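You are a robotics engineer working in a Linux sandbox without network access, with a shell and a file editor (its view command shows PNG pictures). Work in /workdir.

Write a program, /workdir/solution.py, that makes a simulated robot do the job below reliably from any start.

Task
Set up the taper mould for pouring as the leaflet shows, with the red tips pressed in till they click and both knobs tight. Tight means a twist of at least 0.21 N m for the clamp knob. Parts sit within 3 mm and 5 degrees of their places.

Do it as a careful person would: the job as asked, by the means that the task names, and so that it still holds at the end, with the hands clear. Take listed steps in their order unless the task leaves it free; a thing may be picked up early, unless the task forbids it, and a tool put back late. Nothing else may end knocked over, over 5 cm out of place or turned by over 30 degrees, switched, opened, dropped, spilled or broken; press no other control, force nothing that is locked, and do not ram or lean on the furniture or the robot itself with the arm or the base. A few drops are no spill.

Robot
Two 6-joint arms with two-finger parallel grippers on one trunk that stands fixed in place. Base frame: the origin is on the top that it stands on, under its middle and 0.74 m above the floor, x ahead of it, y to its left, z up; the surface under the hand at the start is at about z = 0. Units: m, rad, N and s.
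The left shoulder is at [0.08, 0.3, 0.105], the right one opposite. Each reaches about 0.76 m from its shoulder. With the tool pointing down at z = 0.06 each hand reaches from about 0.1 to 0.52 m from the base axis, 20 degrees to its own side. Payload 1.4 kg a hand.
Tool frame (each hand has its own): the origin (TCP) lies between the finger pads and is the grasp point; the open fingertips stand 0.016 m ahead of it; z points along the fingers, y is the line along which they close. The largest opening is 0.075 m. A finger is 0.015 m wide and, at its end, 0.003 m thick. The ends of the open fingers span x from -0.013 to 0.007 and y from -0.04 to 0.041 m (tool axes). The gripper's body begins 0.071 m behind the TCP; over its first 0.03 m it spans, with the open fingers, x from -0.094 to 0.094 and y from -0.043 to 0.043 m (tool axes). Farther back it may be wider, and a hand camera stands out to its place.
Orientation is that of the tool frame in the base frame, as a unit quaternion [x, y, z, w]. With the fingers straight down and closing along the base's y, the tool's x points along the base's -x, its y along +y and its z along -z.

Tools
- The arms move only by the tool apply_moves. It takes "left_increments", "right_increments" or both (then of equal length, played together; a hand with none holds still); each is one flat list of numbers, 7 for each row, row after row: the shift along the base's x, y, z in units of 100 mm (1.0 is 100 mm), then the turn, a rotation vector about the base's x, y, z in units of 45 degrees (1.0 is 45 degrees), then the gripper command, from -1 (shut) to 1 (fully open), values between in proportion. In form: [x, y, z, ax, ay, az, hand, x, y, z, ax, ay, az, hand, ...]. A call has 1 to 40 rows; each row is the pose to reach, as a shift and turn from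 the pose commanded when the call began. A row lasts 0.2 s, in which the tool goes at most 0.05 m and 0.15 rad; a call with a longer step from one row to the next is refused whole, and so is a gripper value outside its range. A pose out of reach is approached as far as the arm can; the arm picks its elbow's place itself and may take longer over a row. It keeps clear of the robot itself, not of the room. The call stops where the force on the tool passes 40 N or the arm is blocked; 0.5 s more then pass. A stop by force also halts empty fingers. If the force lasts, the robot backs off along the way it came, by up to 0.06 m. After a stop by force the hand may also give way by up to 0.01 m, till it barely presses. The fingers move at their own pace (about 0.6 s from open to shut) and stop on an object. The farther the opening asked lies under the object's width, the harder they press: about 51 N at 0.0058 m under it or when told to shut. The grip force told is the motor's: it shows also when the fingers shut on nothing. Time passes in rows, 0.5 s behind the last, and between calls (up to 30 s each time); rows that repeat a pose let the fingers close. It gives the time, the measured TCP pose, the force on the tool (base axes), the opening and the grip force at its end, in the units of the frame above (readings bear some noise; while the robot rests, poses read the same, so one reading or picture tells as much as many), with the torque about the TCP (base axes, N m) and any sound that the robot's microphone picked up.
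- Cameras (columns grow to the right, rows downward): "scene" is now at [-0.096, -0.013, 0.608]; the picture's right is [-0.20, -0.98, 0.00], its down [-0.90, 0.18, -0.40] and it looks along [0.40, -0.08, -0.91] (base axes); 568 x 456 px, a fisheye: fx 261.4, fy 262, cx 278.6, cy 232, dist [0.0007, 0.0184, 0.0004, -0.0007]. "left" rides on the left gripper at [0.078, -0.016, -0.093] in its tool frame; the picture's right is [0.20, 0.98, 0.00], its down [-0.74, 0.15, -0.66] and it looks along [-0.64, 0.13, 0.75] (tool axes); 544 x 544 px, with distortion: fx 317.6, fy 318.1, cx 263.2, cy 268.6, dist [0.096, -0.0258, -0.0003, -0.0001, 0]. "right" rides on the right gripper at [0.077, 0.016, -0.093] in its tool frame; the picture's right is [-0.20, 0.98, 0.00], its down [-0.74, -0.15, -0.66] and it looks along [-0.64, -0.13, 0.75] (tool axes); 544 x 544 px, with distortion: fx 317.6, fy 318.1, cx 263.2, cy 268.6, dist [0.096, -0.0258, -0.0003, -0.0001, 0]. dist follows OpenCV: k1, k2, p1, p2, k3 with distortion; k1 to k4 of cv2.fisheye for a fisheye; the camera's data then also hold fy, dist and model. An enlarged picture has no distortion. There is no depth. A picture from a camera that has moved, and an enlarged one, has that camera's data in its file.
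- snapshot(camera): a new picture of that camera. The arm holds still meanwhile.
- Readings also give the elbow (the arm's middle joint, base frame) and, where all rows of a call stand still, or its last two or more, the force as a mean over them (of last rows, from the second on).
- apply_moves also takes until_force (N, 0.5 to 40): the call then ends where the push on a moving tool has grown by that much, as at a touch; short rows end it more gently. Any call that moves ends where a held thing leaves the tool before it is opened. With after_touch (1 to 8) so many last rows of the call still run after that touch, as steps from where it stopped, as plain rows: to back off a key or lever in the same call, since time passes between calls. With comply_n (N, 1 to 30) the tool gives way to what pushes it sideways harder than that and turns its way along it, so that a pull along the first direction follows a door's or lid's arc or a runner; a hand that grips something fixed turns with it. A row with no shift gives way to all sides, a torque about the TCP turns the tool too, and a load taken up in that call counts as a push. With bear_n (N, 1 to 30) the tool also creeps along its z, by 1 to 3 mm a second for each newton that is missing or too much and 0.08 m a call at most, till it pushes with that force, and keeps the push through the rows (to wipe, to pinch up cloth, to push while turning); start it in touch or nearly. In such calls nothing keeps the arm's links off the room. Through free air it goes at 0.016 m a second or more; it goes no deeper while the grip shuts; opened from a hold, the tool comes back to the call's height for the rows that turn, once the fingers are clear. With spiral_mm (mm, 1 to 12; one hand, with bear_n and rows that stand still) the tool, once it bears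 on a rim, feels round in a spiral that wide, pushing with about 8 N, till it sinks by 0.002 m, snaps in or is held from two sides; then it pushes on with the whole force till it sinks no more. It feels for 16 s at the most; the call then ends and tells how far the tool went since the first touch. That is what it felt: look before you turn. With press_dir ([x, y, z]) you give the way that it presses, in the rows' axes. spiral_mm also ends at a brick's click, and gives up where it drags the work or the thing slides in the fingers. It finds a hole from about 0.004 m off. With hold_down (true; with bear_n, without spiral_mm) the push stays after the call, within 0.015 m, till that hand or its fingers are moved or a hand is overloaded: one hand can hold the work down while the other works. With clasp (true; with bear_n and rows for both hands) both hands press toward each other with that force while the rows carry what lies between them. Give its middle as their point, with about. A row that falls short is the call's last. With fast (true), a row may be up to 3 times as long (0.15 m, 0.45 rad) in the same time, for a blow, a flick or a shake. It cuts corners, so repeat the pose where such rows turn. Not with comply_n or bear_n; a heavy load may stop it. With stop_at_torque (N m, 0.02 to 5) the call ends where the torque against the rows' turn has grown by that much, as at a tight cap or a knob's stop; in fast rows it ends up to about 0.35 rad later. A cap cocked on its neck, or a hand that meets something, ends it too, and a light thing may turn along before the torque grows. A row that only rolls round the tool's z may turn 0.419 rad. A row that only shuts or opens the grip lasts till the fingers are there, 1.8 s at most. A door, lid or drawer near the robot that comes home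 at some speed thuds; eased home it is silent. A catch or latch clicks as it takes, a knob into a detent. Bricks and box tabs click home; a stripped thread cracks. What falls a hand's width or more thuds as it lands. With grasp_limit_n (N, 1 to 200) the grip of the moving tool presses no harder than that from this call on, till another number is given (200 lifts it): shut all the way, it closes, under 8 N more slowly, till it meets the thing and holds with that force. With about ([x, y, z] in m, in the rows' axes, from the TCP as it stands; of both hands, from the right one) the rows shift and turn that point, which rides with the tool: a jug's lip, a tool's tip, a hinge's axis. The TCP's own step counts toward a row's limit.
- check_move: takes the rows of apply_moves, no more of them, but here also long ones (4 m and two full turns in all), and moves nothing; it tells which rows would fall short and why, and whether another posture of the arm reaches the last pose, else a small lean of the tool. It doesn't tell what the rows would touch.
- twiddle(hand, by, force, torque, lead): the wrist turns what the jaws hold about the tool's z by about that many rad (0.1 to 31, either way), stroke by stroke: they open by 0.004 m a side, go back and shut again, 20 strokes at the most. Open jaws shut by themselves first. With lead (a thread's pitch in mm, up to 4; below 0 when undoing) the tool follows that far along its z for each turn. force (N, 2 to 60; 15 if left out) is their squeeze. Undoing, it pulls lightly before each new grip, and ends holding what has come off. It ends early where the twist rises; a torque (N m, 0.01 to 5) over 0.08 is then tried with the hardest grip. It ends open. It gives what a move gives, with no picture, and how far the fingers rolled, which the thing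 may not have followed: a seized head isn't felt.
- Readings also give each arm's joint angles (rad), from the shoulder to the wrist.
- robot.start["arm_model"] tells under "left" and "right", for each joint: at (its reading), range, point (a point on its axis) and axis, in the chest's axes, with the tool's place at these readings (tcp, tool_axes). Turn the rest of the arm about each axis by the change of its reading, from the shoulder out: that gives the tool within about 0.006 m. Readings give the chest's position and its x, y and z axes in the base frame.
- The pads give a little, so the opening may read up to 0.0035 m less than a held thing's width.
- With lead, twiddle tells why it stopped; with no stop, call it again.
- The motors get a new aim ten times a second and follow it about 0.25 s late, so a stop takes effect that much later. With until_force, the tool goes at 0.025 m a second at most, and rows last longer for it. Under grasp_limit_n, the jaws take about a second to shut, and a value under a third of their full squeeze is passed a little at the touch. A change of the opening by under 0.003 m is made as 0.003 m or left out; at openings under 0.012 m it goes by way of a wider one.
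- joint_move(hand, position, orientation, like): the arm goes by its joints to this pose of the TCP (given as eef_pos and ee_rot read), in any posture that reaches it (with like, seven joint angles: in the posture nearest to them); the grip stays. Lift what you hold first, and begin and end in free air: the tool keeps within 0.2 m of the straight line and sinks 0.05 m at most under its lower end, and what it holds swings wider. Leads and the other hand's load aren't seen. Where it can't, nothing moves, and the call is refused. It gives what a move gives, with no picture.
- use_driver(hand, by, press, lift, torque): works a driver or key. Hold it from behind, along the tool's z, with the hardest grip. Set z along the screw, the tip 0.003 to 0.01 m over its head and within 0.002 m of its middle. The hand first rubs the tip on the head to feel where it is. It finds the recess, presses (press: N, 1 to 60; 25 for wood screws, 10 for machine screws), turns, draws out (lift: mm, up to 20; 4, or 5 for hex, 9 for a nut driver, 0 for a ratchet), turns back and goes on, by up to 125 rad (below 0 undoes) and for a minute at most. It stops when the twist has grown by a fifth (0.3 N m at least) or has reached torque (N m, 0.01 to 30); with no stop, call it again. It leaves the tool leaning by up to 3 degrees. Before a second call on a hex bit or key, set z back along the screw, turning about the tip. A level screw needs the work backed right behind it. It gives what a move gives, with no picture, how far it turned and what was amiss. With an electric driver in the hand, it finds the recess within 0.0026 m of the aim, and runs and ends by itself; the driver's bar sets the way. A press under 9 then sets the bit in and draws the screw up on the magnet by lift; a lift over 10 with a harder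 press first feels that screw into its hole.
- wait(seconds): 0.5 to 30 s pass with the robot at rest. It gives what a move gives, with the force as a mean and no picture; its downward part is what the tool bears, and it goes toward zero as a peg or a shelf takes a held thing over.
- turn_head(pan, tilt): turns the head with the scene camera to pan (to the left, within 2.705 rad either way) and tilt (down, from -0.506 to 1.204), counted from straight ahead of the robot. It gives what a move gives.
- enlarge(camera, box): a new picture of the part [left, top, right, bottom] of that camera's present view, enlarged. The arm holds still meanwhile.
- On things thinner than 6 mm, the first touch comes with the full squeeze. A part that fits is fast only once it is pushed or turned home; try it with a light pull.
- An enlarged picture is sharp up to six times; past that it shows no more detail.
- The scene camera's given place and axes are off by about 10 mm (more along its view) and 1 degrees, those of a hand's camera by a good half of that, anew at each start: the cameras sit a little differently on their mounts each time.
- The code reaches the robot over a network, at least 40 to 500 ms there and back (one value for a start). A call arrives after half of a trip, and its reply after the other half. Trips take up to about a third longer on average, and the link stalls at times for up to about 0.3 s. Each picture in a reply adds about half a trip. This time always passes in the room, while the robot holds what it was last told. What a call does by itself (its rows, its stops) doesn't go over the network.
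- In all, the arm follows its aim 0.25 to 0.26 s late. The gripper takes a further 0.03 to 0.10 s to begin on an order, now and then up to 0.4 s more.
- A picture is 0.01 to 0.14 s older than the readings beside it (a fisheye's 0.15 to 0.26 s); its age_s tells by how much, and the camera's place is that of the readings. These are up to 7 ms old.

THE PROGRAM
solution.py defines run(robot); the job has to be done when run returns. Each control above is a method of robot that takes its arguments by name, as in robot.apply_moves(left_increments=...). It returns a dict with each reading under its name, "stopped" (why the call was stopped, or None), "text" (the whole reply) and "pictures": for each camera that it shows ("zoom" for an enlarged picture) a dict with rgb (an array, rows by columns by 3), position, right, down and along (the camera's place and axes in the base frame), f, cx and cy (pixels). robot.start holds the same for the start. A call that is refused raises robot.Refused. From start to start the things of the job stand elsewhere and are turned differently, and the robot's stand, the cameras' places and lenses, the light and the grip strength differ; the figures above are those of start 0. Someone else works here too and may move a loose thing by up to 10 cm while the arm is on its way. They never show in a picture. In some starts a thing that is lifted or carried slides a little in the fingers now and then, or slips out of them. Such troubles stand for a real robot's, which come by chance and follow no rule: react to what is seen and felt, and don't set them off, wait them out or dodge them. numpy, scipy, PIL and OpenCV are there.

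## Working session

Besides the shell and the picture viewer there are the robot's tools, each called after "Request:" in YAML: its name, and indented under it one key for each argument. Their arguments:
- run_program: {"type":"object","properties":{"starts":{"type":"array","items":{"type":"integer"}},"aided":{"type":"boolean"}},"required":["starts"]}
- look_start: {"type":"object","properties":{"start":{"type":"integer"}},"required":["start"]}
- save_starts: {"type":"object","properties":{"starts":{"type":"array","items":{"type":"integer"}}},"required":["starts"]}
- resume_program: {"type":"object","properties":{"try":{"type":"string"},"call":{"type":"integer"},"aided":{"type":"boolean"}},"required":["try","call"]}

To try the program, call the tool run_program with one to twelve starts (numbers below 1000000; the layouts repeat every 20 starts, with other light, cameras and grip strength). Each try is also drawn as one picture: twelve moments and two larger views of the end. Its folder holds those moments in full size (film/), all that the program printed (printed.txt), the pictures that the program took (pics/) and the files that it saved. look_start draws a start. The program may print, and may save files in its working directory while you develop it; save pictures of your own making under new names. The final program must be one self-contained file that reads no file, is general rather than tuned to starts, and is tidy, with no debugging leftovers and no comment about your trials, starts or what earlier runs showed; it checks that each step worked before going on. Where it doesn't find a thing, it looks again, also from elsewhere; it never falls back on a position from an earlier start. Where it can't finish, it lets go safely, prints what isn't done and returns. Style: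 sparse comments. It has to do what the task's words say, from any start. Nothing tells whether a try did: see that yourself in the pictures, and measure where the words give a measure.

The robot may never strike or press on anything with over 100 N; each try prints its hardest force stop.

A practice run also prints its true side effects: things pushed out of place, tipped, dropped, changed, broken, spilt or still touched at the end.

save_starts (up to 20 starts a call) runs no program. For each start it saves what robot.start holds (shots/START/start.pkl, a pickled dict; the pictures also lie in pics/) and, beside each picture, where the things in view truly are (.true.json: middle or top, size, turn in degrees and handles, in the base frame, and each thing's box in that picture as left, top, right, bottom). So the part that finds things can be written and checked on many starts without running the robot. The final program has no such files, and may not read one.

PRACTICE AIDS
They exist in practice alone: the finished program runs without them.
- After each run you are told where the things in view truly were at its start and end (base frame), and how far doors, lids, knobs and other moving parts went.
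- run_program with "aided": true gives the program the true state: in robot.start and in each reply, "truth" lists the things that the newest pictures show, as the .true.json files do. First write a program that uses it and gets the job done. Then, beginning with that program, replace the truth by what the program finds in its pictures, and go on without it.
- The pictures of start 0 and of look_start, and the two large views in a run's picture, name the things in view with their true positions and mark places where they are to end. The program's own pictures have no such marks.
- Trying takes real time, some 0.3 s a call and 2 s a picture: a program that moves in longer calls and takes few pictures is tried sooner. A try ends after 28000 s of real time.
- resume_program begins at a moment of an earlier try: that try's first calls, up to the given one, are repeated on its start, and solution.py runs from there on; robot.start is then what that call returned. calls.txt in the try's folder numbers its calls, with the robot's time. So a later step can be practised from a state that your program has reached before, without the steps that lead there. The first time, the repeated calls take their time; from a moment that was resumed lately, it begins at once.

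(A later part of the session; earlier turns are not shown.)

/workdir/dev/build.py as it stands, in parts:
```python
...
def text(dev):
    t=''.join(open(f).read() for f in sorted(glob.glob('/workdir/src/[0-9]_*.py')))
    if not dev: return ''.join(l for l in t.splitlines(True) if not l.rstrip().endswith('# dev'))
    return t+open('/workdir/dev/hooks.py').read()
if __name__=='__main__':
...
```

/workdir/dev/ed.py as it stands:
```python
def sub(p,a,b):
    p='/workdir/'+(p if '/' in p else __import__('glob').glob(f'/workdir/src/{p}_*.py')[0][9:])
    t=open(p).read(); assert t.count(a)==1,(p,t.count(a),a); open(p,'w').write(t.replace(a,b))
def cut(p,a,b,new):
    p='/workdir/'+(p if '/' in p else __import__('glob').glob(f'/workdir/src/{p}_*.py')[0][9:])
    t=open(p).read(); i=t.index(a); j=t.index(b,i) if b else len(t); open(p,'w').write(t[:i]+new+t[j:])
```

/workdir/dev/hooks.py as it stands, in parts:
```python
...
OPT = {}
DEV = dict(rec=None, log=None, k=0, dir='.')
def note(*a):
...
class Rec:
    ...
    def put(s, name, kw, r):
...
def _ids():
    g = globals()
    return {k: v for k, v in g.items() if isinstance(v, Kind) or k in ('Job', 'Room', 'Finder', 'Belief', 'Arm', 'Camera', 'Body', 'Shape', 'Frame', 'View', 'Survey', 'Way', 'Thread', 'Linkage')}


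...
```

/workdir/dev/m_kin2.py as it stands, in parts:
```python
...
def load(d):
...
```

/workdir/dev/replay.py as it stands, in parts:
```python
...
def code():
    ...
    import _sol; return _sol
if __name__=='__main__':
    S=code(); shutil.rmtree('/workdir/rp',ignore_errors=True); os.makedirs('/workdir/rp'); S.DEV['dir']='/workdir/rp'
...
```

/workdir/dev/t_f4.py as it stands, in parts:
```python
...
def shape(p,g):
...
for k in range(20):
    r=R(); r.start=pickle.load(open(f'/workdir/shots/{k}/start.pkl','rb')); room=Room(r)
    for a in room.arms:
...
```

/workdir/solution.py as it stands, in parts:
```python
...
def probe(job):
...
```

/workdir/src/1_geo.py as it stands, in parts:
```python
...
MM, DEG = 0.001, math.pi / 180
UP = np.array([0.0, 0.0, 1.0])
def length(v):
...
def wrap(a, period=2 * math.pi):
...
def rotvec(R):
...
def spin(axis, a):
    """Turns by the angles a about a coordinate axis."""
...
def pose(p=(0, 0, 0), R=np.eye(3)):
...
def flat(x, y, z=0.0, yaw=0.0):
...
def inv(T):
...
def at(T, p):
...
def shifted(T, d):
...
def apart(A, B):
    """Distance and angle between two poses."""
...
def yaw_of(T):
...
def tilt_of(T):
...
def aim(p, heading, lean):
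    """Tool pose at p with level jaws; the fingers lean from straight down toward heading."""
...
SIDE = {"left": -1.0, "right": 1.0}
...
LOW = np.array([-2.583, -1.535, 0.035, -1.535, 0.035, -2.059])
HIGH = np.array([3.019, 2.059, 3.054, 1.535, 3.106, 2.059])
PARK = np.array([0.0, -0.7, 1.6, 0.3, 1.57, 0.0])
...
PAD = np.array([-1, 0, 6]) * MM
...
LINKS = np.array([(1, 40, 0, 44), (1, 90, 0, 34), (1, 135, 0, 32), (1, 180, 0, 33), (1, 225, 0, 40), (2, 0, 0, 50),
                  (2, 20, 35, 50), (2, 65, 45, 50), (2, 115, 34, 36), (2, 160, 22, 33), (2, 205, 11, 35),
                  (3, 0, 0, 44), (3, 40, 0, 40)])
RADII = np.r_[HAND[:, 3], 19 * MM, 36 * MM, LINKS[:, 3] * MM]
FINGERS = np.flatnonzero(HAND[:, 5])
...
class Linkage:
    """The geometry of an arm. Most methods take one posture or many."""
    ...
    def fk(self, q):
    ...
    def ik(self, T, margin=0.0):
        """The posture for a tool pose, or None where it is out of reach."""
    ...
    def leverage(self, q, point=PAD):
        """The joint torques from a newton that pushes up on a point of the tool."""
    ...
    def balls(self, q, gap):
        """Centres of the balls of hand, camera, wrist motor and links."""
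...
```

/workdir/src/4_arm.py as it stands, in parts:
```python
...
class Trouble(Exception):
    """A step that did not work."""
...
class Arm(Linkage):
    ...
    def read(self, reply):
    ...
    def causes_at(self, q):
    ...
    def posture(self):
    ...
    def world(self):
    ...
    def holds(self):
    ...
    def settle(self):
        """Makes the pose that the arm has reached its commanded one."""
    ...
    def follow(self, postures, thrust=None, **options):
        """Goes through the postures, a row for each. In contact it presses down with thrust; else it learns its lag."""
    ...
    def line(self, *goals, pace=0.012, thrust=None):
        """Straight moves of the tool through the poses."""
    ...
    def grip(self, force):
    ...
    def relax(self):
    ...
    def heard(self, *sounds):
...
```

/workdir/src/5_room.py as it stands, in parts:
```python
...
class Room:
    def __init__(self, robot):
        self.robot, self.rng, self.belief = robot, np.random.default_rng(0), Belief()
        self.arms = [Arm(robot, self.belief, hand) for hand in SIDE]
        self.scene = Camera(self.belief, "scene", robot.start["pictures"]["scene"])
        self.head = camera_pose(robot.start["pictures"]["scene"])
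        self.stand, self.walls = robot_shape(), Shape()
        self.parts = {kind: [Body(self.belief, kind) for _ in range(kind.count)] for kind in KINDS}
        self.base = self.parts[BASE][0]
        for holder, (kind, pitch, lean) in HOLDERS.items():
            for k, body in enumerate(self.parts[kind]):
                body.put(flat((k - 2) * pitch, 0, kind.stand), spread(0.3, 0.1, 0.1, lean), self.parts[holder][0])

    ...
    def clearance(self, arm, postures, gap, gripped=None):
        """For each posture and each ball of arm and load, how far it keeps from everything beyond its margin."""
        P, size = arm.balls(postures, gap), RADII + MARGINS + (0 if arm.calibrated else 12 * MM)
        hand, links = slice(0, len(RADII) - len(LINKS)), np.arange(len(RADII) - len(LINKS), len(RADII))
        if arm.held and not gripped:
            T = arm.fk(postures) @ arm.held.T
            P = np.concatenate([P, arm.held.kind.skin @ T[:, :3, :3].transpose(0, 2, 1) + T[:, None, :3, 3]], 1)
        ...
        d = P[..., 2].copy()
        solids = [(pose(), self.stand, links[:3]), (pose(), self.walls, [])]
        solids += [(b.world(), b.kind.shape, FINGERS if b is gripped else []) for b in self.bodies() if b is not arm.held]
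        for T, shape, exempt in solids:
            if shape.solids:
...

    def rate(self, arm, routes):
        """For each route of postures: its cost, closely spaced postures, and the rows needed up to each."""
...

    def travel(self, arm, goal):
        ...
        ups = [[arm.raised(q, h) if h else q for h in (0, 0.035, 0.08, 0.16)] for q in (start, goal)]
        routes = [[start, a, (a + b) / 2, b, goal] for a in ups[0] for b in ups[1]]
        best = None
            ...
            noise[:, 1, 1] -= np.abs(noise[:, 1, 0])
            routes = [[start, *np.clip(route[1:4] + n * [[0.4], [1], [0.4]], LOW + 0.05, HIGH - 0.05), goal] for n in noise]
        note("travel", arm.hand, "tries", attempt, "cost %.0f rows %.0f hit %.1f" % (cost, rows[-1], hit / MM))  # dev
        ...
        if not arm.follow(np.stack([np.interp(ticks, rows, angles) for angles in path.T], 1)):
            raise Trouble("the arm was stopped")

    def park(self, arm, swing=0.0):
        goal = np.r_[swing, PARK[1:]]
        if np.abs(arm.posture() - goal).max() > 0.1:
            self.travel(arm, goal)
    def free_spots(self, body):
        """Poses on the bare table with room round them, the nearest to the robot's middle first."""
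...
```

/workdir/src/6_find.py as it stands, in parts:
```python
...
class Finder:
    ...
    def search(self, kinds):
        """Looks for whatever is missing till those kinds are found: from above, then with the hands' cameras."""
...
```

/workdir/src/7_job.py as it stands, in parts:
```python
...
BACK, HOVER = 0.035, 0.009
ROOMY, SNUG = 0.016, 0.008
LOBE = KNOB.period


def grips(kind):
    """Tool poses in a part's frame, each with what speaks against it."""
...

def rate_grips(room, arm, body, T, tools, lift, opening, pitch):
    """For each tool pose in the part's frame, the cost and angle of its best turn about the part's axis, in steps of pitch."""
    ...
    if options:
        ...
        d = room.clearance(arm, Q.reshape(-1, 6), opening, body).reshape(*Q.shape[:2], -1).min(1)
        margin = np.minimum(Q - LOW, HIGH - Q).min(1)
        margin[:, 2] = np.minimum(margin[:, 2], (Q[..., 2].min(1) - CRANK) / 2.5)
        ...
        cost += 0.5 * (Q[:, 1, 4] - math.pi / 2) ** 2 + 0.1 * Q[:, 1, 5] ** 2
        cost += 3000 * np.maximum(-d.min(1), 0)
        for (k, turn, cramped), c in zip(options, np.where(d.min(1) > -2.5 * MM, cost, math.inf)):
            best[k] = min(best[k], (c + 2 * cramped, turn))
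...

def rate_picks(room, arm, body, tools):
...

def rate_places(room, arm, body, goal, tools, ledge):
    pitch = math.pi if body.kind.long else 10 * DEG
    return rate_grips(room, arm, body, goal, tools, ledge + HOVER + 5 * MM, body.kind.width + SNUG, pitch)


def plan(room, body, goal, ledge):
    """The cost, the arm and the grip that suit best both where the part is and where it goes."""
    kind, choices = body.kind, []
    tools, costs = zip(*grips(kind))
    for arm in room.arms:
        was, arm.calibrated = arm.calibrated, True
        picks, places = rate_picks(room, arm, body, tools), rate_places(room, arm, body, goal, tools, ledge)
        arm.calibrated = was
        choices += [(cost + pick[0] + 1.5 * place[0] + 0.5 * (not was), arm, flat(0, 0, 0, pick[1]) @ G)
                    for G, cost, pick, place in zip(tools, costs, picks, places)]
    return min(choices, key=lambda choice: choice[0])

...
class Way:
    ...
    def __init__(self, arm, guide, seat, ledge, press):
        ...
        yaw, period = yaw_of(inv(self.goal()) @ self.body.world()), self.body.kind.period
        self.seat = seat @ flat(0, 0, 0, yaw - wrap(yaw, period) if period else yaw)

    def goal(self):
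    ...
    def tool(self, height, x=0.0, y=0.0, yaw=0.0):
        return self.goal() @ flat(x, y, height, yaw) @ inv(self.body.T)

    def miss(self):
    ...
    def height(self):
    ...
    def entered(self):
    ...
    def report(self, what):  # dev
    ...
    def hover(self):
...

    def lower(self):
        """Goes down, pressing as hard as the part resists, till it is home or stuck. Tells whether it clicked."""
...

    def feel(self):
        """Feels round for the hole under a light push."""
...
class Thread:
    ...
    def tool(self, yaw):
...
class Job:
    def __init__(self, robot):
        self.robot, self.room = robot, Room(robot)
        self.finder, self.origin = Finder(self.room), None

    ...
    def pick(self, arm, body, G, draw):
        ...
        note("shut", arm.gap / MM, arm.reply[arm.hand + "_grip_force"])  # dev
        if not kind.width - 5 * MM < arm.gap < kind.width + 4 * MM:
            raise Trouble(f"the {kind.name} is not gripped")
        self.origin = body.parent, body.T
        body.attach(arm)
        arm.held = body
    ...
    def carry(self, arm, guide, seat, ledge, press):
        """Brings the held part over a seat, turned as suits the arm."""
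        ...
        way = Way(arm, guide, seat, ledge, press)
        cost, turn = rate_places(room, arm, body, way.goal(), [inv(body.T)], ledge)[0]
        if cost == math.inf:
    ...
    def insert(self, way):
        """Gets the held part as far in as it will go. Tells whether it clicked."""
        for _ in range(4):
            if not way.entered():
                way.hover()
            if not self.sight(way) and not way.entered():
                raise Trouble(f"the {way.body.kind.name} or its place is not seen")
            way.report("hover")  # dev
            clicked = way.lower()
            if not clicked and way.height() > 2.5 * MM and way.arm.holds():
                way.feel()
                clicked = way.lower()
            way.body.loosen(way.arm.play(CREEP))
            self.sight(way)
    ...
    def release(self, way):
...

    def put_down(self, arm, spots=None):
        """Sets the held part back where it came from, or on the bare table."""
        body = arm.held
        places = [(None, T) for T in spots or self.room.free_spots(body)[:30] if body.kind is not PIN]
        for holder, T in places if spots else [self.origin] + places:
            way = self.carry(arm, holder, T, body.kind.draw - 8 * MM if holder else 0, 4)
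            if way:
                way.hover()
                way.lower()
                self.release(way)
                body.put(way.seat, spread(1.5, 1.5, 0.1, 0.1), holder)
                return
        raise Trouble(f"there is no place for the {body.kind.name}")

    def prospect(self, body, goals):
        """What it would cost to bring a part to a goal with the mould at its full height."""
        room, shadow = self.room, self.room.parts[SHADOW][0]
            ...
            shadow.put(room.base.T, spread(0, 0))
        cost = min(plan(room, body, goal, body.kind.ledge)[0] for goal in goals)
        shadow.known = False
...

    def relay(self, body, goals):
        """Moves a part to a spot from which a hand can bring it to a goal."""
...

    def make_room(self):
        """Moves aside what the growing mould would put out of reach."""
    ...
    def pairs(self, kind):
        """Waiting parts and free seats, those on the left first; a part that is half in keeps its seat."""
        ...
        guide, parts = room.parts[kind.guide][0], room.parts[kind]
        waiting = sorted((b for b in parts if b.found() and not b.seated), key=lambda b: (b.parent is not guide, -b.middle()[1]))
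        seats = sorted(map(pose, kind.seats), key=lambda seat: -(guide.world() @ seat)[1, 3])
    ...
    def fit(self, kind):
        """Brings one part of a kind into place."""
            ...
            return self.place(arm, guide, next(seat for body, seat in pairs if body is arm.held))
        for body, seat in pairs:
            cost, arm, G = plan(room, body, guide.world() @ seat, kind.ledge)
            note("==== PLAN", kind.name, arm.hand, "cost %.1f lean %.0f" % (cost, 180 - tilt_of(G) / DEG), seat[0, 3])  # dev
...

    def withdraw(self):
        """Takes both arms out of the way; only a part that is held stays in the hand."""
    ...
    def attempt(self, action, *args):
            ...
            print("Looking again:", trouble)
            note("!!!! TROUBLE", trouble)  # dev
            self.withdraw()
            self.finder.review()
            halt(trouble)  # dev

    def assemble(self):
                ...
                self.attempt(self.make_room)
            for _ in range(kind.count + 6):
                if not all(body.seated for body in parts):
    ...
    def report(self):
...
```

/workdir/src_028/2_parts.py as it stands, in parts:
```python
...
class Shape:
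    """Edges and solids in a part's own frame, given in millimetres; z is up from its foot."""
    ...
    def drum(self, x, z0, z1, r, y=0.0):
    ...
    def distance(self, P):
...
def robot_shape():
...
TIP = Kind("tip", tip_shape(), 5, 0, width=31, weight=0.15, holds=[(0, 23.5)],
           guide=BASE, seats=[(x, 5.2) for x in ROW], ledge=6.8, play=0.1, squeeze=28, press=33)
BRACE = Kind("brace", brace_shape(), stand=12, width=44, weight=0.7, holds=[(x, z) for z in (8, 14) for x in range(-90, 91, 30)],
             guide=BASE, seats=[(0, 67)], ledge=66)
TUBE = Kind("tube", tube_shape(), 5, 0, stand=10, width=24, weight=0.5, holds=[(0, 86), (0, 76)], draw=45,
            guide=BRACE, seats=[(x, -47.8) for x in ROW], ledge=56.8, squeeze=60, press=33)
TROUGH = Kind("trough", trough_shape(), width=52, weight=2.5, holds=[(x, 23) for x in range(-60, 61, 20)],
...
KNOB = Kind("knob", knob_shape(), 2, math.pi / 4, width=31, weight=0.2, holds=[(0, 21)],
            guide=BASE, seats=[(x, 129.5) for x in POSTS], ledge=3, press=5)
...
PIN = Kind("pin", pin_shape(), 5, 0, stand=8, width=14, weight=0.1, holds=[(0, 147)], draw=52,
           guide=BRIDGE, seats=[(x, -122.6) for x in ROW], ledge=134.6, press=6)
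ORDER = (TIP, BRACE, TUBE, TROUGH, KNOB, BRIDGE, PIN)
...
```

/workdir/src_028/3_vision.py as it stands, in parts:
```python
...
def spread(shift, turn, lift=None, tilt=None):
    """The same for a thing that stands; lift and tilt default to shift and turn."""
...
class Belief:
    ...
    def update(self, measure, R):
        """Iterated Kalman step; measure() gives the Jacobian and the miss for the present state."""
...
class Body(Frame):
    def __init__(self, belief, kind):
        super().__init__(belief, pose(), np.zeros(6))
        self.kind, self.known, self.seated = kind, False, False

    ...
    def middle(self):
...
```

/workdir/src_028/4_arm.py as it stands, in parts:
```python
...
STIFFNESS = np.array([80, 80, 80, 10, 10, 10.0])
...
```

```bash
cd /workdir && cat dev/t_c.py; cat > /tmp/e2.py <<'EOF'
import sys; sys.path.insert(0,'/workdir/dev')
from ed import *
# room
sub('5','''        self.stand, self.walls = robot_shape(), Shape()
''','''        self.stand, self.walls = robot_shape(), Shape()
        self.shoulders = Shape().drum(60, 0, 160, 72, -300).drum(60, 0, 160, 72, 300)
''')
sub('5','''        solids = [(pose(), self.stand, links[:3]), (pose(), self.walls, [])]
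''','''        solids = [(pose(), self.stand, links[:3]), (pose(), self.shoulders, links), (pose(), self.walls, [])]
''')
sub('5','''    def rate(self, arm, routes):''','''    def allowed(self, arm, postures):
        """Which postures the robot takes as orders: it keeps its hands well away from its shoulders."""
        P = arm.balls(postures, 0.04)[:, :-len(LINKS)]
        apart_by = self.shoulders.distance(P.reshape(-1, 3)).reshape(P.shape[:2]) - RADII[:-len(LINKS)]
        return (apart_by.min(1) > 0) & (postures > arm.low).all(1) & (postures < arm.high).all(1)

    def rate(self, arm, routes):''')
sub('5','''            raise Trouble("the arm was stopped")
''','''            raise Trouble("the arm was stopped")
        if np.abs(arm.posture() - goal).max() > 4 * DEG:
            arm.settle()
            raise Trouble("the arm was held up")
''')
sub('5','LOW + 0.05, HIGH - 0.05), goal]','arm.low + 0.05, arm.high - 0.05), goal] ')
sub('5','goal]  for','goal]\n                      for')
# planner
sub('7','def rate_grips(room, arm, body, T, tools, lift, opening, pitch):','def rate_grips(room, arm, body, T, tools, lift, opening, pitch, press=0):')
sub('7','np.minimum(Q - LOW, HIGH - Q)','np.minimum(Q - arm.low, arm.high - Q)')
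sub('7','''        cost += 3000 * np.maximum(-d.min(1), 0)
        for (k, turn, cramped), c in zip(options, np.where(d.min(1) > -2.5 * MM, cost, math.inf)):''','''        give = arm.leverage(Q[:, 1]) * press / STIFFNESS
        cost += 3000 * np.maximum(-d.min(1), 0) + (length(give[:, 3:]) / (10 * DEG)) ** 2.5
        usable = (d.min(1) > -2.5 * MM) & room.allowed(arm, Q[:, 1] - give)
        for (k, turn, cramped), c in zip(options, np.where(usable, cost, math.inf)):''')
sub('7','''def rate_places(room, arm, body, goal, tools, ledge):
    pitch = math.pi if body.kind.long else 10 * DEG
    return rate_grips(room, arm, body, goal, tools, ledge + HOVER + 5 * MM, body.kind.width + SNUG, pitch)


def plan(room, body, goal, ledge):''','''def rate_places(room, arm, body, goal, tools, ledge, press):
    pitch = math.pi if body.kind.long else 10 * DEG
    return rate_grips(room, arm, body, goal, tools, ledge + HOVER + 5 * MM, body.kind.width + SNUG, pitch, press)


def plan(room, body, goal, ledge, press):''')
cut('7','    tools, costs = zip(*grips(kind))','    return min(choices','''    tools, costs = zip(*grips(kind))
    for arm in room.arms:
        picks, places = rate_picks(room, arm, body, tools), rate_places(room, arm, body, goal, tools, ledge, press)
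        doubts = room.rng.exponential(0.7 * min(body.failures, 3), len(tools))
        choices += [(cost + pick[0] + 1.5 * place[0] + extra, arm, flat(0, 0, 0, pick[1]) @ G)
                    for G, cost, pick, place, extra in zip(tools, costs, picks, places, doubts)]
''')
sub('3','self.kind, self.known, self.seated = kind, False, False','self.kind, self.known, self.seated, self.failures = kind, False, False, 0')
sub('2','play=0.1, squeeze=28, press=33)','play=0.1, squeeze=14, press=30)')
sub('2','squeeze=60, press=33)','squeeze=60, press=22)')
# way
sub('7','''        self.seat = seat @ flat(0, 0, 0, yaw - wrap(yaw, period) if period else yaw)
''','''        self.seat, self.drift = seat @ flat(0, 0, 0, yaw - wrap(yaw, period) if period else yaw), np.zeros(3)
''')
sub('7','''        return self.goal() @ flat(x, y, height, yaw) @ inv(self.body.T)
''','''        x, y, yaw = (x, y, yaw) - self.drift
        return self.goal() @ flat(x, y, height, yaw) @ inv(self.body.T)
''')
cut('7','    def lower(self):','    def feel(self):','''    def land(self):
        """Comes down lightly on the mouth of the hole, again with a corrected aim if it strays on the way."""
        for again in (True, True, False):
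            self.arm.line(self.tool(self.ledge - (2 if self.body.kind is TIP else 4) * MM), pace=0.002, thrust=0)
            self.report("  land")  # dev
            stray = np.r_[self.miss()[:2, 3], yaw_of(self.miss()) * self.body.kind.long]
            if self.entered() or not again or length(stray * [1, 1, 0.15]) < 0.6 * MM:
                return
            self.drift += 0.8 * np.clip(stray, -0.003, 0.003 * np.array([1, 1, 3]))
            self.hover()

    def lower(self):
        """Goes down, pressing as hard as the part resists, till it is home or stuck."""
        arm, force, stride, stalls = self.arm, 0.0, 8 * MM, 0
        for _ in range(30):
            before = self.height()
            goal = min(max(before - stride, -3 * MM), before - 3 * MM)
            ran = arm.line(self.tool(goal), pace=0.003, thrust=force)
            self.report("  lower %.0f" % force)  # dev
            gained = before - self.height()
            stalls += self.height() < 1.5 * MM and gained < MM
            force = max(force + max(0.7 * (self.height() - goal) / MM, 2.5 if gained < MM else -4), 0)
            stride = np.clip(1.5 * gained, 4 * MM, 0.016)
            if not ran or force > self.press or stalls > (self.body.kind is TUBE) or self.height() < -7 * MM or not arm.holds():
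                break
        arm.relax()

    def click(self):
        """Grips harder and presses till the part snaps in. Tells whether that was heard."""
        arm = self.arm
        arm.grip(30)
        for share in (0.4, 0.62, 0.82, 1.0):
            ran = arm.line(self.tool(0), thrust=share * self.press)
            self.report("  press %.0f" % (share * self.press))  # dev
            clicked = arm.heard("snap", "click")
            if clicked or not ran:
                break
        arm.relax()
        arm.grip(self.body.kind.squeeze)
        return clicked

''')
sub('7','''            clicked = way.lower()
            if not clicked and way.height() > 2.5 * MM and way.arm.holds():
                way.feel()
                clicked = way.lower()
''','''            if not way.entered():
                way.land()
            if way.body.kind is TIP:
                clicked = way.click()
            else:
                way.lower()
                if way.height() > 2.5 * MM and way.arm.holds():
                    way.feel()
                    way.lower()
''')
sub('7','''        """Gets the held part as far in as it will go. Tells whether it clicked."""
''','''        """Gets the held part as far in as it will go. Tells whether it clicked."""
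        clicked = False
''')
sub('7','kind.width - 5 * MM < arm.gap','kind.width - 7 * MM < arm.gap')
sub('7','[inv(body.T)], ledge)[0]','[inv(body.T)], ledge, press)[0]')
sub('7','self.origin = body.parent, body.T\n','self.origin = body.parent, body.T, inv(G)\n')
cut('7','    def put_down(self','    def prospect','''    def put_down(self, arm, spots=None):
        """Sets the held part back where it came from, or on the bare table; if need be, askew as it sits in the fingers."""
        body = arm.held
        places = [(None, T) for T in spots or self.room.free_spots(body)[:30] if body.kind is not PIN]
        for held, (holder, T) in itertools.product((body.T, self.origin[2]), places if spots else [self.origin[:2]] + places):
            body.T = held
            way = self.carry(arm, holder, T, body.kind.draw - 8 * MM if holder else 0, 4)
            if way:
                way.hover()
                way.lower()
                self.release(way)
                body.put(way.seat, spread(1.5, 1.5, 0.1, 0.1), holder)
                return
        raise Trouble(f"there is no place for the {body.kind.name}")

''')
sub('7','plan(room, body, goal, body.kind.ledge)[0]','plan(room, body, goal, body.kind.ledge, body.kind.press)[0]')
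cut('7','    def relay(self','    def make_room','''    def relay(self, body, goals, limit=math.inf):
        """Moves a part to a spot from which a hand can bring it to a goal at less than that cost. Tells whether it did."""
        room, was, options, spots = self.room, (body.T, body.parent), [], self.room.free_spots(body)
        for spot in [spots[k] for k in room.rng.permutation(len(spots))[:80] if body.kind is not PIN]:
            body.T, body.parent = spot, None
            onward = self.prospect(body, goals)
            body.T, body.parent = was
            if onward < limit:
                cost, arm, G = plan(room, body, spot, 0, 0)
                options += [(cost + onward, arm, G, spot)] * int(cost < math.inf)
            if len(options) == 8:
                break
        if options:
            cost, arm, G, spot = min(options, key=lambda option: option[0])
            note("==== RELAY", body.kind.name, arm.hand, cost, spot[:2, 3], yaw_of(spot) / DEG)  # dev
            self.pick(arm, body, G, body.kind.draw)
            self.put_down(arm, [spot])
        return bool(options)

''')
sub('7','key=lambda b: (b.parent is not guide, -b.middle()[1]))','key=lambda b: (b.parent is not guide, b.failures, -b.middle()[1]))')
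cut('7','        for body, seat in pairs:\n            cost, arm, G','    def withdraw','''        choices = []
        for body, seat in pairs:
            if body is pairs[0][0] or min(choices)[0] == math.inf:
                cost, arm, G = plan(room, body, guide.world() @ seat, kind.ledge, kind.press)
                choices.append((cost + 0.8 * len(choices), len(choices), body, seat, arm, G))
        cost, _, body, seat, arm, G = min(choices)
        note("==== PLAN", kind.name, arm.hand, "cost %.1f lean %.0f" % (cost, 180 - tilt_of(G) / DEG), seat[0, 3])  # dev
        self.part, waiting = body, body.parent is not guide
        if cost > (DEAR if kind is TIP else 1e3) and waiting and self.relay(body, [guide.world() @ seat], cost - 3):
            return
        if cost == math.inf:
            raise Trouble(f"the {kind.name} is out of reach")
        self.pick(arm, body, G, kind.draw * waiting)
        self.place(arm, guide, seat)

''')
sub('7','LOBE = KNOB.period\n','LOBE = KNOB.period\nDEAR = 8\n')
sub('7','self.finder, self.origin = Finder(self.room), None','self.finder, self.origin, self.part = Finder(self.room), None, None')
sub('7','''            note("!!!! TROUBLE", trouble)  # dev
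''','''            note("!!!! TROUBLE", trouble)  # dev
            if self.part:
                self.part.failures += 1
''')
sub('7','range(kind.count + 6)','range(2 * kind.count + 6)')
EOF
python3 /tmp/e2.py && python3 dev/build.py dev
```

```text
from replay import *
S=code(); globals().update({k:v for k,v in S.__dict__.items() if not k.startswith('__')}); DEV['dir']='/workdir/rp'
def first(k):
    d=[f for f in glob.glob(f'/workdir/runs/0[12][890]_start{k}/cp*.pkl') if (k==14)==('018' in f)]
    job=load_checkpoint(sorted(d)[0],None); room=job.room
    if REST not in room.parts:
        room.parts[REST]=[Body(room.belief,REST)]; room.parts[REST][0].put(shifted(room.parts[BRACE][0].T,-BRACE.stand*UP),spread(0,0))
    room.parts.setdefault(SHADOW,[Body(room.belief,SHADOW)])
    for a in room.arms: a.thrust=0.
    return job
2011 lines
```

```bash
cd /workdir && cat dev/replay.py | head -30; cat > /tmp/e3.py <<'EOF'
import sys; sys.path.insert(0,'/workdir/dev')
from ed import *
cut('7','        choices = []\n        for body, seat in pairs:','        if cost == math.inf:\n            raise Trouble(f"the {kind.name} is out of reach")','''        choices, limit = [], DEAR if kind is TIP else 1e3
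        for body, seat in pairs:
            if not choices or best[0] > (limit if body is pairs[0][0] else 1e3):
                choices.append((*plan(room, body, guide.world() @ seat, kind.ledge, kind.press), body, seat))
                best = min(choices, key=lambda choice: choice[0])
        cost, arm, G, body, seat = best
        note("==== PLAN", kind.name, arm.hand, "cost %.1f lean %.0f" % (cost, 180 - tilt_of(G) / DEG), seat[0, 3])  # dev
        self.part, waiting = body, body.parent is not guide
        if cost > limit and waiting and self.relay(body, [guide.world() @ seat], cost - 3):
            return
''')
EOF
python3 /tmp/e3.py
cat > dev/mk_layouts.py <<'EOF'
"""freeze found layouts (from old checkpoints) into plain data"""
import sys,glob,pickle; sys.path.insert(0,'/workdir/dev')
import build
build.text_new=build.text
build.text=lambda dev: ''.join(open(f).read() for f in sorted(glob.glob('/workdir/src_028/[0-9]_*.py')))+open('/workdir/dev/hooks.py').read().replace(", 'Linkage')",")")
from t_p import *
out={}
for k in range(20):
    room=prepared(k).room
    out[k]=dict(walls=room.walls.solids,parts={kind.name:[(b.T,b.known) for b in g] for kind,g in room.parts.items()})
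pickle.dump(out,open('/workdir/dev/layouts.pkl','wb'))
EOF
cd dev && python3 mk_layouts.py && cat > t_p.py <<'EOF'
"""t_p.py [layouts]: the planner alone on the frozen layouts"""
from replay import *
S=code(); globals().update({k:v for k,v in S.__dict__.items() if not k.startswith('__')}); DEV['dir']='/workdir/rp'
import time,types
LAY=pickle.load(open('/workdir/dev/layouts.pkl','rb'))
def prepared(k):
    job=Job(types.SimpleNamespace(start=pickle.load(open(f'/workdir/shots/{k}/start.pkl','rb')),Refused=KeyError)); room=job.room
    room.walls.solids=LAY[k]['walls']
    for kind,g in room.parts.items():
        for b,(T,known) in zip(g,LAY[k]['parts'][kind.name]):
            if known: b.put(T,spread(1,1),b.parent)
    for a in room.arms: a.q=PARK.copy(); a.causes=a.causes_at(a.q); a.calibrated=True
    return job
if __name__=='__main__':
  for k in [int(a) for a in sys.argv[1:]] or range(20):
    job=prepared(k); room=job.room; out=[]; t=time.time()
    def put_down(arm,spots): job.b.put(spots[0],spread(1,1)); out.append(f'RELAY[{job.b.kind.name} {arm.hand[0]} {spots[0][:2,3]}]')
    def pick(arm,body,G,draw): job.b,job.G=body,G
    def place(arm,guide,seat):
        b=job.b; out.append(f'{arm.hand[0]}{180-tilt_of(job.G)/DEG:.0f}'+(f'@{at(job.G,PAD)[0]/MM:.0f}' if b.kind.long else '')+(f'({job.c:.0f})' if job.c>6 else ''))
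        b.put(seat,spread(1,1),guide); b.seated=True
    def note(*a):
        if a[0]=='==== PLAN': job.c=float(a[3].split()[1]); out.extend([f'<{job.c:.0f}>']*(job.c>DEAR and a[1]=='tip'))
    job.put_down,job.pick,job.place,S.note=put_down,pick,place,note; job.finder.search=lambda k:0
    for kind in ORDER:
        if kind is BRACE: job.make_room()
        out.append(kind.name[:3].upper())
        for _ in range(12):
            if not all(b.seated for b in room.parts[kind]):
                try: job.fit(kind)
                except Trouble as e: out.append('**X**'); break
    print(k,*out,'%.0fs'%(time.time()-t),flush=True)
EOF
(python3 t_p.py 0 1 2 3 4 5 6 7 8 9 > /tmp/a.txt 2>&1 &) ; sleep 2; python3 t_p.py 10 11 12 13 14 15 16 17 18 19 > /tmp/b.txt 2>&1; sleep 20; cat /tmp/a.txt /tmp/b.txt
```

```text
"""replay.py RUN: feeds a recorded run's replies to the present code (valid while the calls are the same)"""
import sys,os,glob,shutil; sys.path.insert(0,'/workdir/dev')
import rec,build,cv2
class End(BaseException): pass
class Replay:
    replay=True
    class Refused(Exception): pass
    def __init__(s,run): s.log=rec.load(run); s.k=0; s.start=s.get()
    def get(s):
        r=dict(s.log[s.k]['r']); r['pictures']={c:dict(p,rgb=cv2.imread(p['file'])[...,::-1].copy()) for c,p in r['pictures'].items() if os.path.exists(p.get('file',''))}; s.k+=1; return r
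    def __getattr__(s,name):
        def g(**kw):
            if s.k>=len(s.log) or s.log[s.k]['name']!=name: raise End(f'call {s.k}: {name}')
            return s.get()
        return g
def code():
    import types
    open('/workdir/dev/_sol.py','w').write(build.text(True))
    import _sol; return _sol
if __name__=='__main__':
    S=code(); shutil.rmtree('/workdir/rp',ignore_errors=True); os.makedirs('/workdir/rp'); S.DEV['dir']='/workdir/rp'
    for a in sys.argv[2:]: exec(a,S.__dict__)
    try: S.run(Replay(sys.argv[1]))
    except End as e: print('replay ended at',e)
0 TIP l20 <9> RELAY[tip l [0.24 0.04]] r20 r10 r10 r10 BRA r10@-90 TUB l30 r30 r30 r30 r30 TRO l38@40 KNO r30 r30 BRI l38@90(8) PIN r54(8) r63(9) r63(9) **X** 22s
1 TIP l10 l0(6) r10 r10 r10 BRA r30@90 TUB l20 l30 l30 l30 r46 TRO l30@0 KNO l38 r30 BRI l46@90(13) PIN r54(7) r54(7) r54(6) r54(7) r54(7) 10s
2 TIP l10 l20 l10 l10 <11> RELAY[tip l [0.12 0.04]] r10 BRA r30@-60 TUB l20 l20 l30 l30 l30 TRO l30@0 KNO l38 r30 BRI l38@-60(8) PIN l54(8) r63(7) r54(7) r54(7) r63(6) 21s
3 TIP l20 l10 l10 l10 r10 BRA l20@60(10) TUB l20 l20 l20 l20 l30 TRO l30@0 KNO l46 l38 BRI r38@-90(8) PIN l54(7) l54(8) r63(7) r63(7) r63(6) 10s
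4 TIP l0 l10 l10 l10 <12> RELAY[tip l [0.12 0.08]] r10 BRA l30@60 TUB l20 l20 l20 l30 l30 TRO l30@0 KNO l30 l38 BRI l30@-30(8) PIN r54(7) r54(6) r54(6) r54(6) r54(6) 23s
5 TIP r10 <12> RELAY[tip l [ 0.2  -0.12]] r10 r10 r10 r0 BRA r20@-90 TUB l30 r38 r38 r30 r30 TRO l38@60 KNO r20 r30 BRI l38@90(8) PIN r46(8) r54(7) r63(8) r63(8) r54(9) 20s
6 TIP l10 l10 l10 l20 r10 BRA r20@-60 TUB l20 l20 l30 l30 l30 TRO l30@0 KNO l30 r30 BRI r30@30(8) PIN r54(6) r54(6) r54(6) r54(6) r54(7) 10s
7 TIP l20 l10 l10 l10 r10 BRA r30@30 TUB l20 l20 l20 l30 l30 TRO l30@0 KNO l30 r30 BRI r30@0(8) PIN r54(7) r54(7) r54(6) r54 r54 11s
8 TIP l20 l10 l10 l20 <8> RELAY[tip l [0.24 0.04]] r10 BRA r38@60 TUB l20 l20 l20 l30 l30 TRO l30@0 KNO l30 r30 BRI l38@30(8) PIN l54(7) r63(7) r63(7) r54(7) r63(6) 22s
9 TIP l10 l10 l10 l10 r20(6) BRA r30@90 TUB l20 l20 l30 l30 l30 TRO l30@0 KNO r38 r30 BRI r38@30(8) PIN r54(6) r54(6) r54(6) r54(6) r54(7) 10s
10 TIP l10 l20 l10 l10 l10 RELAY[knob l [0.12 0.12]] BRA l30@-90 TUB l30 l20 l20 l20 l20 TRO l20@40 KNO l30 r30 BRI RELAY[bridge l [0.16 0.28]] r46@-90(9) PIN l63(11) l63(9) l63(9) l63(8) r63(8) 35s
11 TIP l10 l10 l10 l20 r10 RELAY[bridge r [0.12 0.04]] BRA r30@30 TUB l20 l20 l20 l30 l30 TRO l30@0 KNO l30 r30 BRI l30@0(8) PIN l63(7) l75(9) r46(8) r54(7) r54(7) 16s
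12 TIP l0 l10 l10 l10 r10 BRA r20@-60 TUB l20 l20 l20 l30 l30 TRO l38@60 KNO l30 l38 BRI r30@0(8) PIN l63(7) r54(7) r46(7) r46(7) r46(8) 11s
13 TIP l20 l10 l10 l10 l30(6) BRA r30@30 TUB l20 l20 l20 l20 l30 TRO l30@0 KNO l30 **X** BRI r38@0(8) PIN r63(7) r54(7) r54(6) r54 r54(6) 59s
14 TIP l10 l0 l10 l10 r10 BRA r38@60 TUB l20 l20 l20 l30 l30 TRO l30@20 KNO l30 r30 BRI l30@0(8) PIN l63(7) r63(7) r54(7) r54(6) r54(6) 10s
15 TIP l20 l10 l10 l10 r10 BRA r30@-60 TUB l20 l20 l20 l20 l30 TRO l30@60(8) KNO l30 l46 BRI l30@-30(8) PIN r63(7) r54(7) r54(7) r54(6) r54(6) 10s
16 TIP l10 l10 l10 l10 r10 BRA r30@30 TUB l20 l20 l20 l30 l30 TRO l38@0(8) KNO l30 r30 BRI l38@60(10) PIN l63(7) r54(7) r54(7) r54(6) r54(6) 10s
17 TIP l0 l0 l10 l10 <15> RELAY[tip l [ 0.12 -0.  ]] r10 BRA r10@-60(10) TUB l20 l20 l20 l20 l20 TRO l20@40 KNO r46 r30 BRI r38@30(8) PIN r54(7) r54(7) r54(6) r54(6) r54(6) 22s
18 TIP l10 l20 l10 l10 <12> RELAY[tip l [0.12 0.04]] r10 BRA r20@-90 TUB l20 l20 l20 l20 l20 TRO l10@60 KNO l30 r30 BRI r30@0(8) PIN r63(9) r63(8) r54(7) r54(6) r54 31s
19 TIP l20 l10 l10 l10 l10 BRA l30@-90 TUB l30 l30 l20 l20 l20 TRO l30@60 KNO l20 l30 BRI l30@90(12) PIN l54(8) l54(8) l54(8) l54(8) l54(8) 8s
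```

```bash
cd /workdir/dev && cat > x.py <<'EOF'
from t_p import *
for k,kind in((0,PIN),(13,KNOB)):
    job=prepared(k); room=job.room
    print(k,'base',room.base.T[:2,3],yaw_of(room.base.T)/DEG)
    for kd in ORDER[:ORDER.index(kind)]:
        for b,s in zip(room.parts[kd],kd.seats): b.put(pose(s),spread(1,1),room.parts[kd.guide][0])
    tools=[g for g,c in grips(kind)]
    for sh in (room.shoulders,Shape().drum(0,0,1,1)):
      room.shoulders=sh
      for b in room.parts[kind]:
        print(b.world()[:3,3].round(3).tolist(),[(a.hand[0],np.array([c for c,t in rate_picks(room,a,b,tools)]).round(0)) for a in room.arms])
      for s in kind.seats:
        g=room.parts[kind.guide][0].world()@pose(s)
        print(' seat',g[:3,3].round(3).tolist(),[(a.hand[0],np.array([c for c,t in rate_places(room,a,b,g,tools,kind.ledge,kind.press)]).round(0)) for a in room.arms])
EOF
python3 x.py
```

```text
0 base [ 0.24 -0.21] 88.98355412009668
[0.256, -0.6, 0.008] [('l', array([inf, inf, inf, inf, inf, inf, inf, inf, inf, inf, inf])), ('r', array([inf, inf, inf, inf,  1.,  0.,  1.,  1.,  1.,  1.,  2.]))]
[0.254, -0.555, 0.008] [('l', array([inf, inf, inf, inf, inf, inf, inf, inf, inf, inf, inf])), ('r', array([ 4., inf, inf, inf,  1.,  0.,  1.,  1.,  1.,  1.,  2.]))]
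[0.252, -0.51, 0.008] [('l', array([inf, inf, inf, inf, inf, inf, inf, inf, inf, inf, inf])), ('r', array([ 4., inf, inf, inf,  1.,  0.,  1.,  1.,  1.,  1.,  2.]))]
[0.25, -0.465, 0.008] [('l', array([inf, inf, inf, inf, inf, inf, inf, inf, inf, inf, inf])), ('r', array([inf, inf, inf, inf,  1.,  1.,  1.,  1.,  1.,  1.,  2.]))]
[0.248, -0.42, 0.008] [('l', array([inf, inf, inf, inf, inf, inf, inf, inf, inf, inf, inf])), ('r', array([inf, inf, inf, inf,  1.,  0.,  0.,  0.,  1.,  1.,  4.]))]
 seat [0.241, -0.292, 0.015] [('l', array([inf, inf, inf, inf, inf, inf, inf, inf, inf, inf,  5.])), ('r', array([inf, inf, inf, inf, inf, inf, inf, inf, inf, inf, inf]))]
 seat [0.242, -0.252, 0.015] [('l', array([inf, inf, inf, inf, inf, inf, inf, inf, inf,  5.,  4.])), ('r', array([inf, inf, inf, inf, inf, inf, inf, inf, inf, inf, inf]))]
 seat [0.243, -0.212, 0.015] [('l', array([inf, inf, inf, inf, inf, inf, inf, inf, inf,  4.,  4.])), ('r', array([inf, inf, inf, inf, inf, inf, inf, inf,  6.,  5., inf]))]
 seat [0.243, -0.172, 0.015] [('l', array([inf, inf, inf, inf, inf, inf, inf, inf,  4.,  4.,  4.])), ('r', array([inf, inf, inf, inf, inf, inf,  7.,  6.,  5.,  5.,  5.]))]
 seat [0.244, -0.132, 0.015] [('l', array([inf, inf, inf, inf, inf, inf, inf,  6.,  4.,  3.,  4.])), ('r', array([inf, inf, inf, inf, inf, inf,  6.,  5.,  4.,  4.,  5.]))]
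[0.256, -0.6, 0.008] [('l', array([inf, inf, inf, inf, inf, inf, inf, inf, inf, inf, inf])), ('r', array([inf, inf, inf, inf,  1.,  0.,  1.,  1.,  1.,  1.,  2.]))]
[0.254, -0.555, 0.008] [('l', array([inf, inf, inf, inf, inf, inf, inf, inf, inf, inf, inf])), ('r', array([ 4., inf, inf, inf,  1.,  0.,  1.,  1.,  1.,  1.,  2.]))]
[0.252, -0.51, 0.008] [('l', array([inf, inf, inf, inf, inf, inf, inf, inf, inf, inf, inf])), ('r', array([ 4., inf, inf, inf,  1.,  0.,  1.,  1.,  1.,  1.,  2.]))]
[0.25, -0.465, 0.008] [('l', array([inf, inf, inf, inf, inf, inf, inf, inf, inf, inf, inf])), ('r', array([inf, inf, inf, inf,  1.,  1.,  1.,  1.,  1.,  1.,  2.]))]
[0.248, -0.42, 0.008] [('l', array([inf, inf, inf, inf, inf, inf, inf, inf, inf, inf, inf])), ('r', array([inf, inf, inf, inf,  1.,  0.,  0.,  0.,  1.,  1.,  4.]))]
 seat [0.241, -0.292, 0.015] [('l', array([inf, inf, inf, inf, inf, inf, inf, inf, inf, inf,  5.])), ('r', array([inf, inf, inf, inf, inf, inf, inf,  6.,  5., inf, inf]))]
 seat [0.242, -0.252, 0.015] [('l', array([inf, inf, inf, inf, inf, inf, inf, inf, inf,  5.,  4.])), ('r', array([inf, inf, inf, inf, inf, inf, inf,  6.,  5.,  5., inf]))]
 seat [0.243, -0.212, 0.015] [('l', array([inf, inf, inf, inf, inf, inf, inf, inf, inf,  4.,  4.])), ('r', array([inf, inf, inf, inf, inf, inf, inf,  6.,  5.,  5.,  7.]))]
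 seat [0.243, -0.172, 0.015] [('l', array([inf, inf, inf, inf, inf, inf, inf, inf,  4.,  4.,  4.])), ('r', array([inf, inf, inf, inf, inf, inf,  7.,  5.,  4.,  4.,  5.]))]
 seat [0.244, -0.132, 0.015] [('l', array([inf, inf, inf, inf, inf, inf, inf,  6.,  4.,  3.,  4.])), ('r', array([inf, inf, inf, inf, inf, inf,  6.,  5.,  4.,  4.,  5.]))]
13 base [0.28 0.05] 91.10845533821316
[0.15, -0.294, -0.0] [('l', array([inf, inf, inf, inf, inf, inf, inf, inf, inf, inf, inf])), ('r', array([inf, inf, inf, inf, inf, inf, inf, inf, inf, inf, inf]))]
[0.181, 0.022, -0.0] [('l', array([ 3.,  1.,  1.,  1.,  1.,  1.,  1.,  1., inf, inf, inf])), ('r', array([ 2.,  1.,  1.,  1.,  1.,  1.,  1.,  1., inf, inf, inf]))]
 seat [0.288, -0.101, 0.132] [('l', array([inf, inf, inf, inf, inf,  0.,  0.,  0.,  2.,  3.,  4.])), ('r', array([inf, inf, inf,  2.,  0.,  0.,  0.,  0.,  0.,  0.,  1.]))]
 seat [0.282, 0.195, 0.132] [('l', array([inf, inf, inf,  2.,  1.,  0.,  0.,  0.,  1.,  3.,  6.])), ('r', array([inf, inf, inf, inf, inf, inf,  3.,  3.,  3.,  3.,  5.]))]
[0.15, -0.294, -0.0] [('l', array([inf, inf, inf, inf, inf, inf, inf, inf, inf, inf, inf])), ('r', array([ 1.,  2.,  9., inf, inf, inf, inf, inf, inf, inf, inf]))]
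[0.181, 0.022, -0.0] [('l', array([ 3.,  1.,  1.,  1.,  1.,  1.,  1.,  1., inf, inf, inf])), ('r', array([ 2.,  1.,  1.,  1.,  1.,  1.,  1.,  1., inf, inf, inf]))]
 seat [0.288, -0.101, 0.132] [('l', array([inf, inf, inf, inf, inf,  0.,  0.,  0.,  2.,  3.,  4.])), ('r', array([inf, inf, inf,  2.,  0.,  0.,  0.,  0.,  0.,  0.,  1.]))]
 seat [0.282, 0.195, 0.132] [('l', array([inf, inf, inf,  2.,  1.,  0.,  0.,  0.,  0.,  1.,  3.])), ('r', array([inf, inf, inf, inf, inf, inf,  3.,  3.,  3.,  3.,  5.]))]
```

Request:
look_start:
  start: 13

```text
time: 0.0
left_eef_pos: [0.3924, 0.2957, 0.1191]
left_ee_rot: [-0.001, 1.0, -0.003, -0.018]
left_ft_force: [0.2, -1.1, 0.6]
left_moment: [-0.01, -0.04, -0.02]
left_finger_gap: 0.075
left_grip_force: 0.1
left_joint angles: [0.009, 0.442, 0.0, 1.314, 1.421, 1.564, 0.01]
left_elbow: [0.1929, 0.299, 0.3439]
right_eef_pos: [0.3045, -0.2954, 0.1251]
right_ee_rot: [0.0, 1.0, 0.004, -0.012]
right_ft_force: [0.3, -0.9, -0.4]
right_moment: [-0.01, -0.02, 0.02]
right_finger_gap: 0.075
right_grip_force: 0.0
right_joint angles: [0.01, 0.084, 0.0, 1.744, 1.339, 1.56, 0.01]
right_elbow: [0.102, -0.2999, 0.368]
chest position: [-0.0001, -0.0, 0.1051]
chest axes: [[1.0, 0.0, 0.0], [0.0, 1.0, 0.0], [0.0, 0.0, 1.0]]
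head pan, tilt: [0.251, 1.201]
pictures: runs/030_start13/pics/000_scene.png, runs/030_start13/pics/000_right.png, runs/030_start13/pics/000_left.png
```

View /workdir/runs/030_start13/pics/000_scene.png

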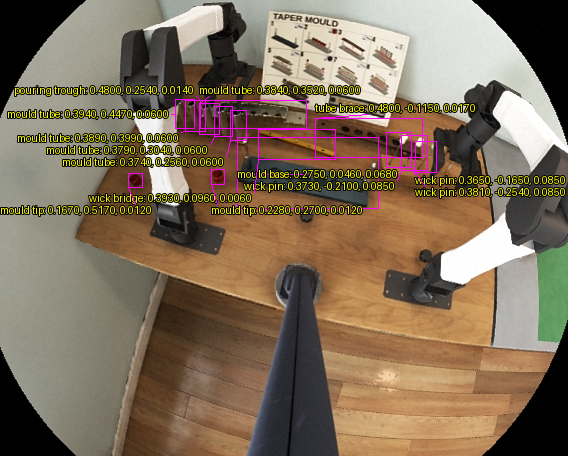

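```bash
cd /workdir && cat > dev/m_self.py <<'EOF'
import sys,pickle,re,glob; sys.path.insert(0,'/workdir/dev')
import build
exec(build.text(True))
o=sum((pickle.load(open(f,'rb')) for f in glob.glob('/workdir/runs/0*/probe.pkl')),[])
nh=len(RADII)-len(LINKS); L={h:Linkage(h) for h in SIDE}
def local(h,q,gap=0.075):
    a=L[h]; P=a.balls(q,gap)[:nh]-a.mount[:3,3]*[1,1,0]; P=P@spin(2,a.side*q[0]); P[:,1]*=a.side; return P
free=[];hit=[]
for h,Q,r in o:
    m=re.search(r'\(row (\d+): ([^;]*);',r['text']); k=int(m[1])-1 if m else len(Q)
    free+=[(h,q) for q in Q[:k]]
    if m and 'body' in m[2] and np.abs(Q[k]-Q[k-1]).max()<0.04: hit.append((h,Q[k]))
F=np.array([local(*s) for s in free]); H=np.array([local(*s) for s in hit])
near=lambda X:(length(X[...,:2])-RADII[:nh]+np.maximum(X[...,2]-.16,0)).min(1)<0.095
F=F[near(F)]; hit=[s for s,n in zip(hit,near(H)) if n]; H=H[near(H)]; print(F.shape,H.shape)
if __name__=='__main__':
  import matplotlib; matplotlib.use('Agg'); import matplotlib.pyplot as plt
  fig,ax=plt.subplots(1,3,figsize=(18,7))
  for a,sel in zip(ax,(FINGERS,np.arange(0,9),np.arange(9,12).tolist()+[72])):
    for X,c in((F,'g'),(H,'r')):
        r=length(X[:,sel,:2])-RADII[sel]; z=X[:,sel,2]
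        if c=='r':
            allr=length(X[...,:2])-RADII[:nh]+np.maximum(X[...,2]-.15,0); k=allr.argmin(1); m=np.isin(k,sel)
            a.plot((length(X[...,:2])-RADII[:nh])[np.arange(len(X)),k][m]*1e3,X[np.arange(len(X)),k,2][m]*1e3,'ro')
        else: a.plot(r.ravel()*1e3,z.ravel()*1e3,'g.',ms=2)
    a.set_xlim(0,130); a.set_ylim(0,250); a.grid()
  plt.savefig('/workdir/m.png',dpi=60)
EOF
python3 dev/m_self.py
```

```text
(1087, 74, 3) (36, 74, 3)Traceback (most recent call last):
  File "/workdir/dev/m_self.py", line 17, in <module>
    import matplotlib; matplotlib.use('Agg'); import matplotlib.pyplot as plt
    ^^^^^^^^^^^^^^^^^
ModuleNotFoundError: No module named 'matplotlib'
```

```bash
cd /workdir && cat >> dev/hooks.py <<'EOF'


def probe(job):
    room, rng, out = job.room, np.random.default_rng(OPT.get('seed', 2)), []
    for arm in room.arms:
        arm.opening = 0.045
        arm.follow(np.linspace(arm.posture(), PARK, 19)[1:])
    nh = len(RADII) - len(LINKS)
    for arm in room.arms:
        L, n = arm.ideal, 0
        q0 = L.ik(arm.sent)
        while n < 350:
            a, z = rng.uniform(-1.4, 1.4), rng.choice([0.02, 0.03, 0.06, 0.1, 0.16]) + rng.uniform(-0.02, 0.02)
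            out_ = np.array([math.cos(a), math.sin(a), 0])
            T = aim(L.mount[:3, 3] * [1, 1, 0] + 0.26 * out_ + z * UP, rng.uniform(-3.2, 3.2), rng.uniform(-0.35, 1.2))
            Q = list(itertools.takewhile(lambda q: q is not None, (L.ik(shifted(T, -d * out_), 0.01) for d in np.arange(0, 0.22, 0.003))))
            if len(Q) < 5:
                continue
            P = L.balls(np.array(Q), 0.045)[:, :nh]
            d = (room.shoulders.distance(P.reshape(-1, 3)).reshape(P.shape[:2]) - RADII[:nh]).min(1)
            if d[0] < 0.015 or d.min() > -0.012:
                continue
            k = np.argmax(d < 0.015)
            Q = np.vstack([np.linspace(q0, Q[0], 12)[1:], Q[k:k + 25]])
            if max(apart(T, arm.sent)[1] for T in L.fk(Q)) > 2.9:
                continue
            n += 1
            rows = [np.r_[10 * (T[:3, 3] - arm.sent[:3, 3]), rotvec(T[:3, :3] @ arm.sent[:3, :3].T) * 4 / math.pi, 0.2] for T in L.fk(Q)]
            out.append((arm.hand, Q, job.robot.check_move(**{arm.hand + '_increments': np.ravel(rows).tolist()})))
    pickle.dump([(h, Q, dict(text=r['text'])) for h, Q, r in out], open('probe.pkl', 'wb'))
EOF
python3 dev/build.py dev 'OPT=dict(cap=1300,main="probe")'
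```

```text
2042 lines
```

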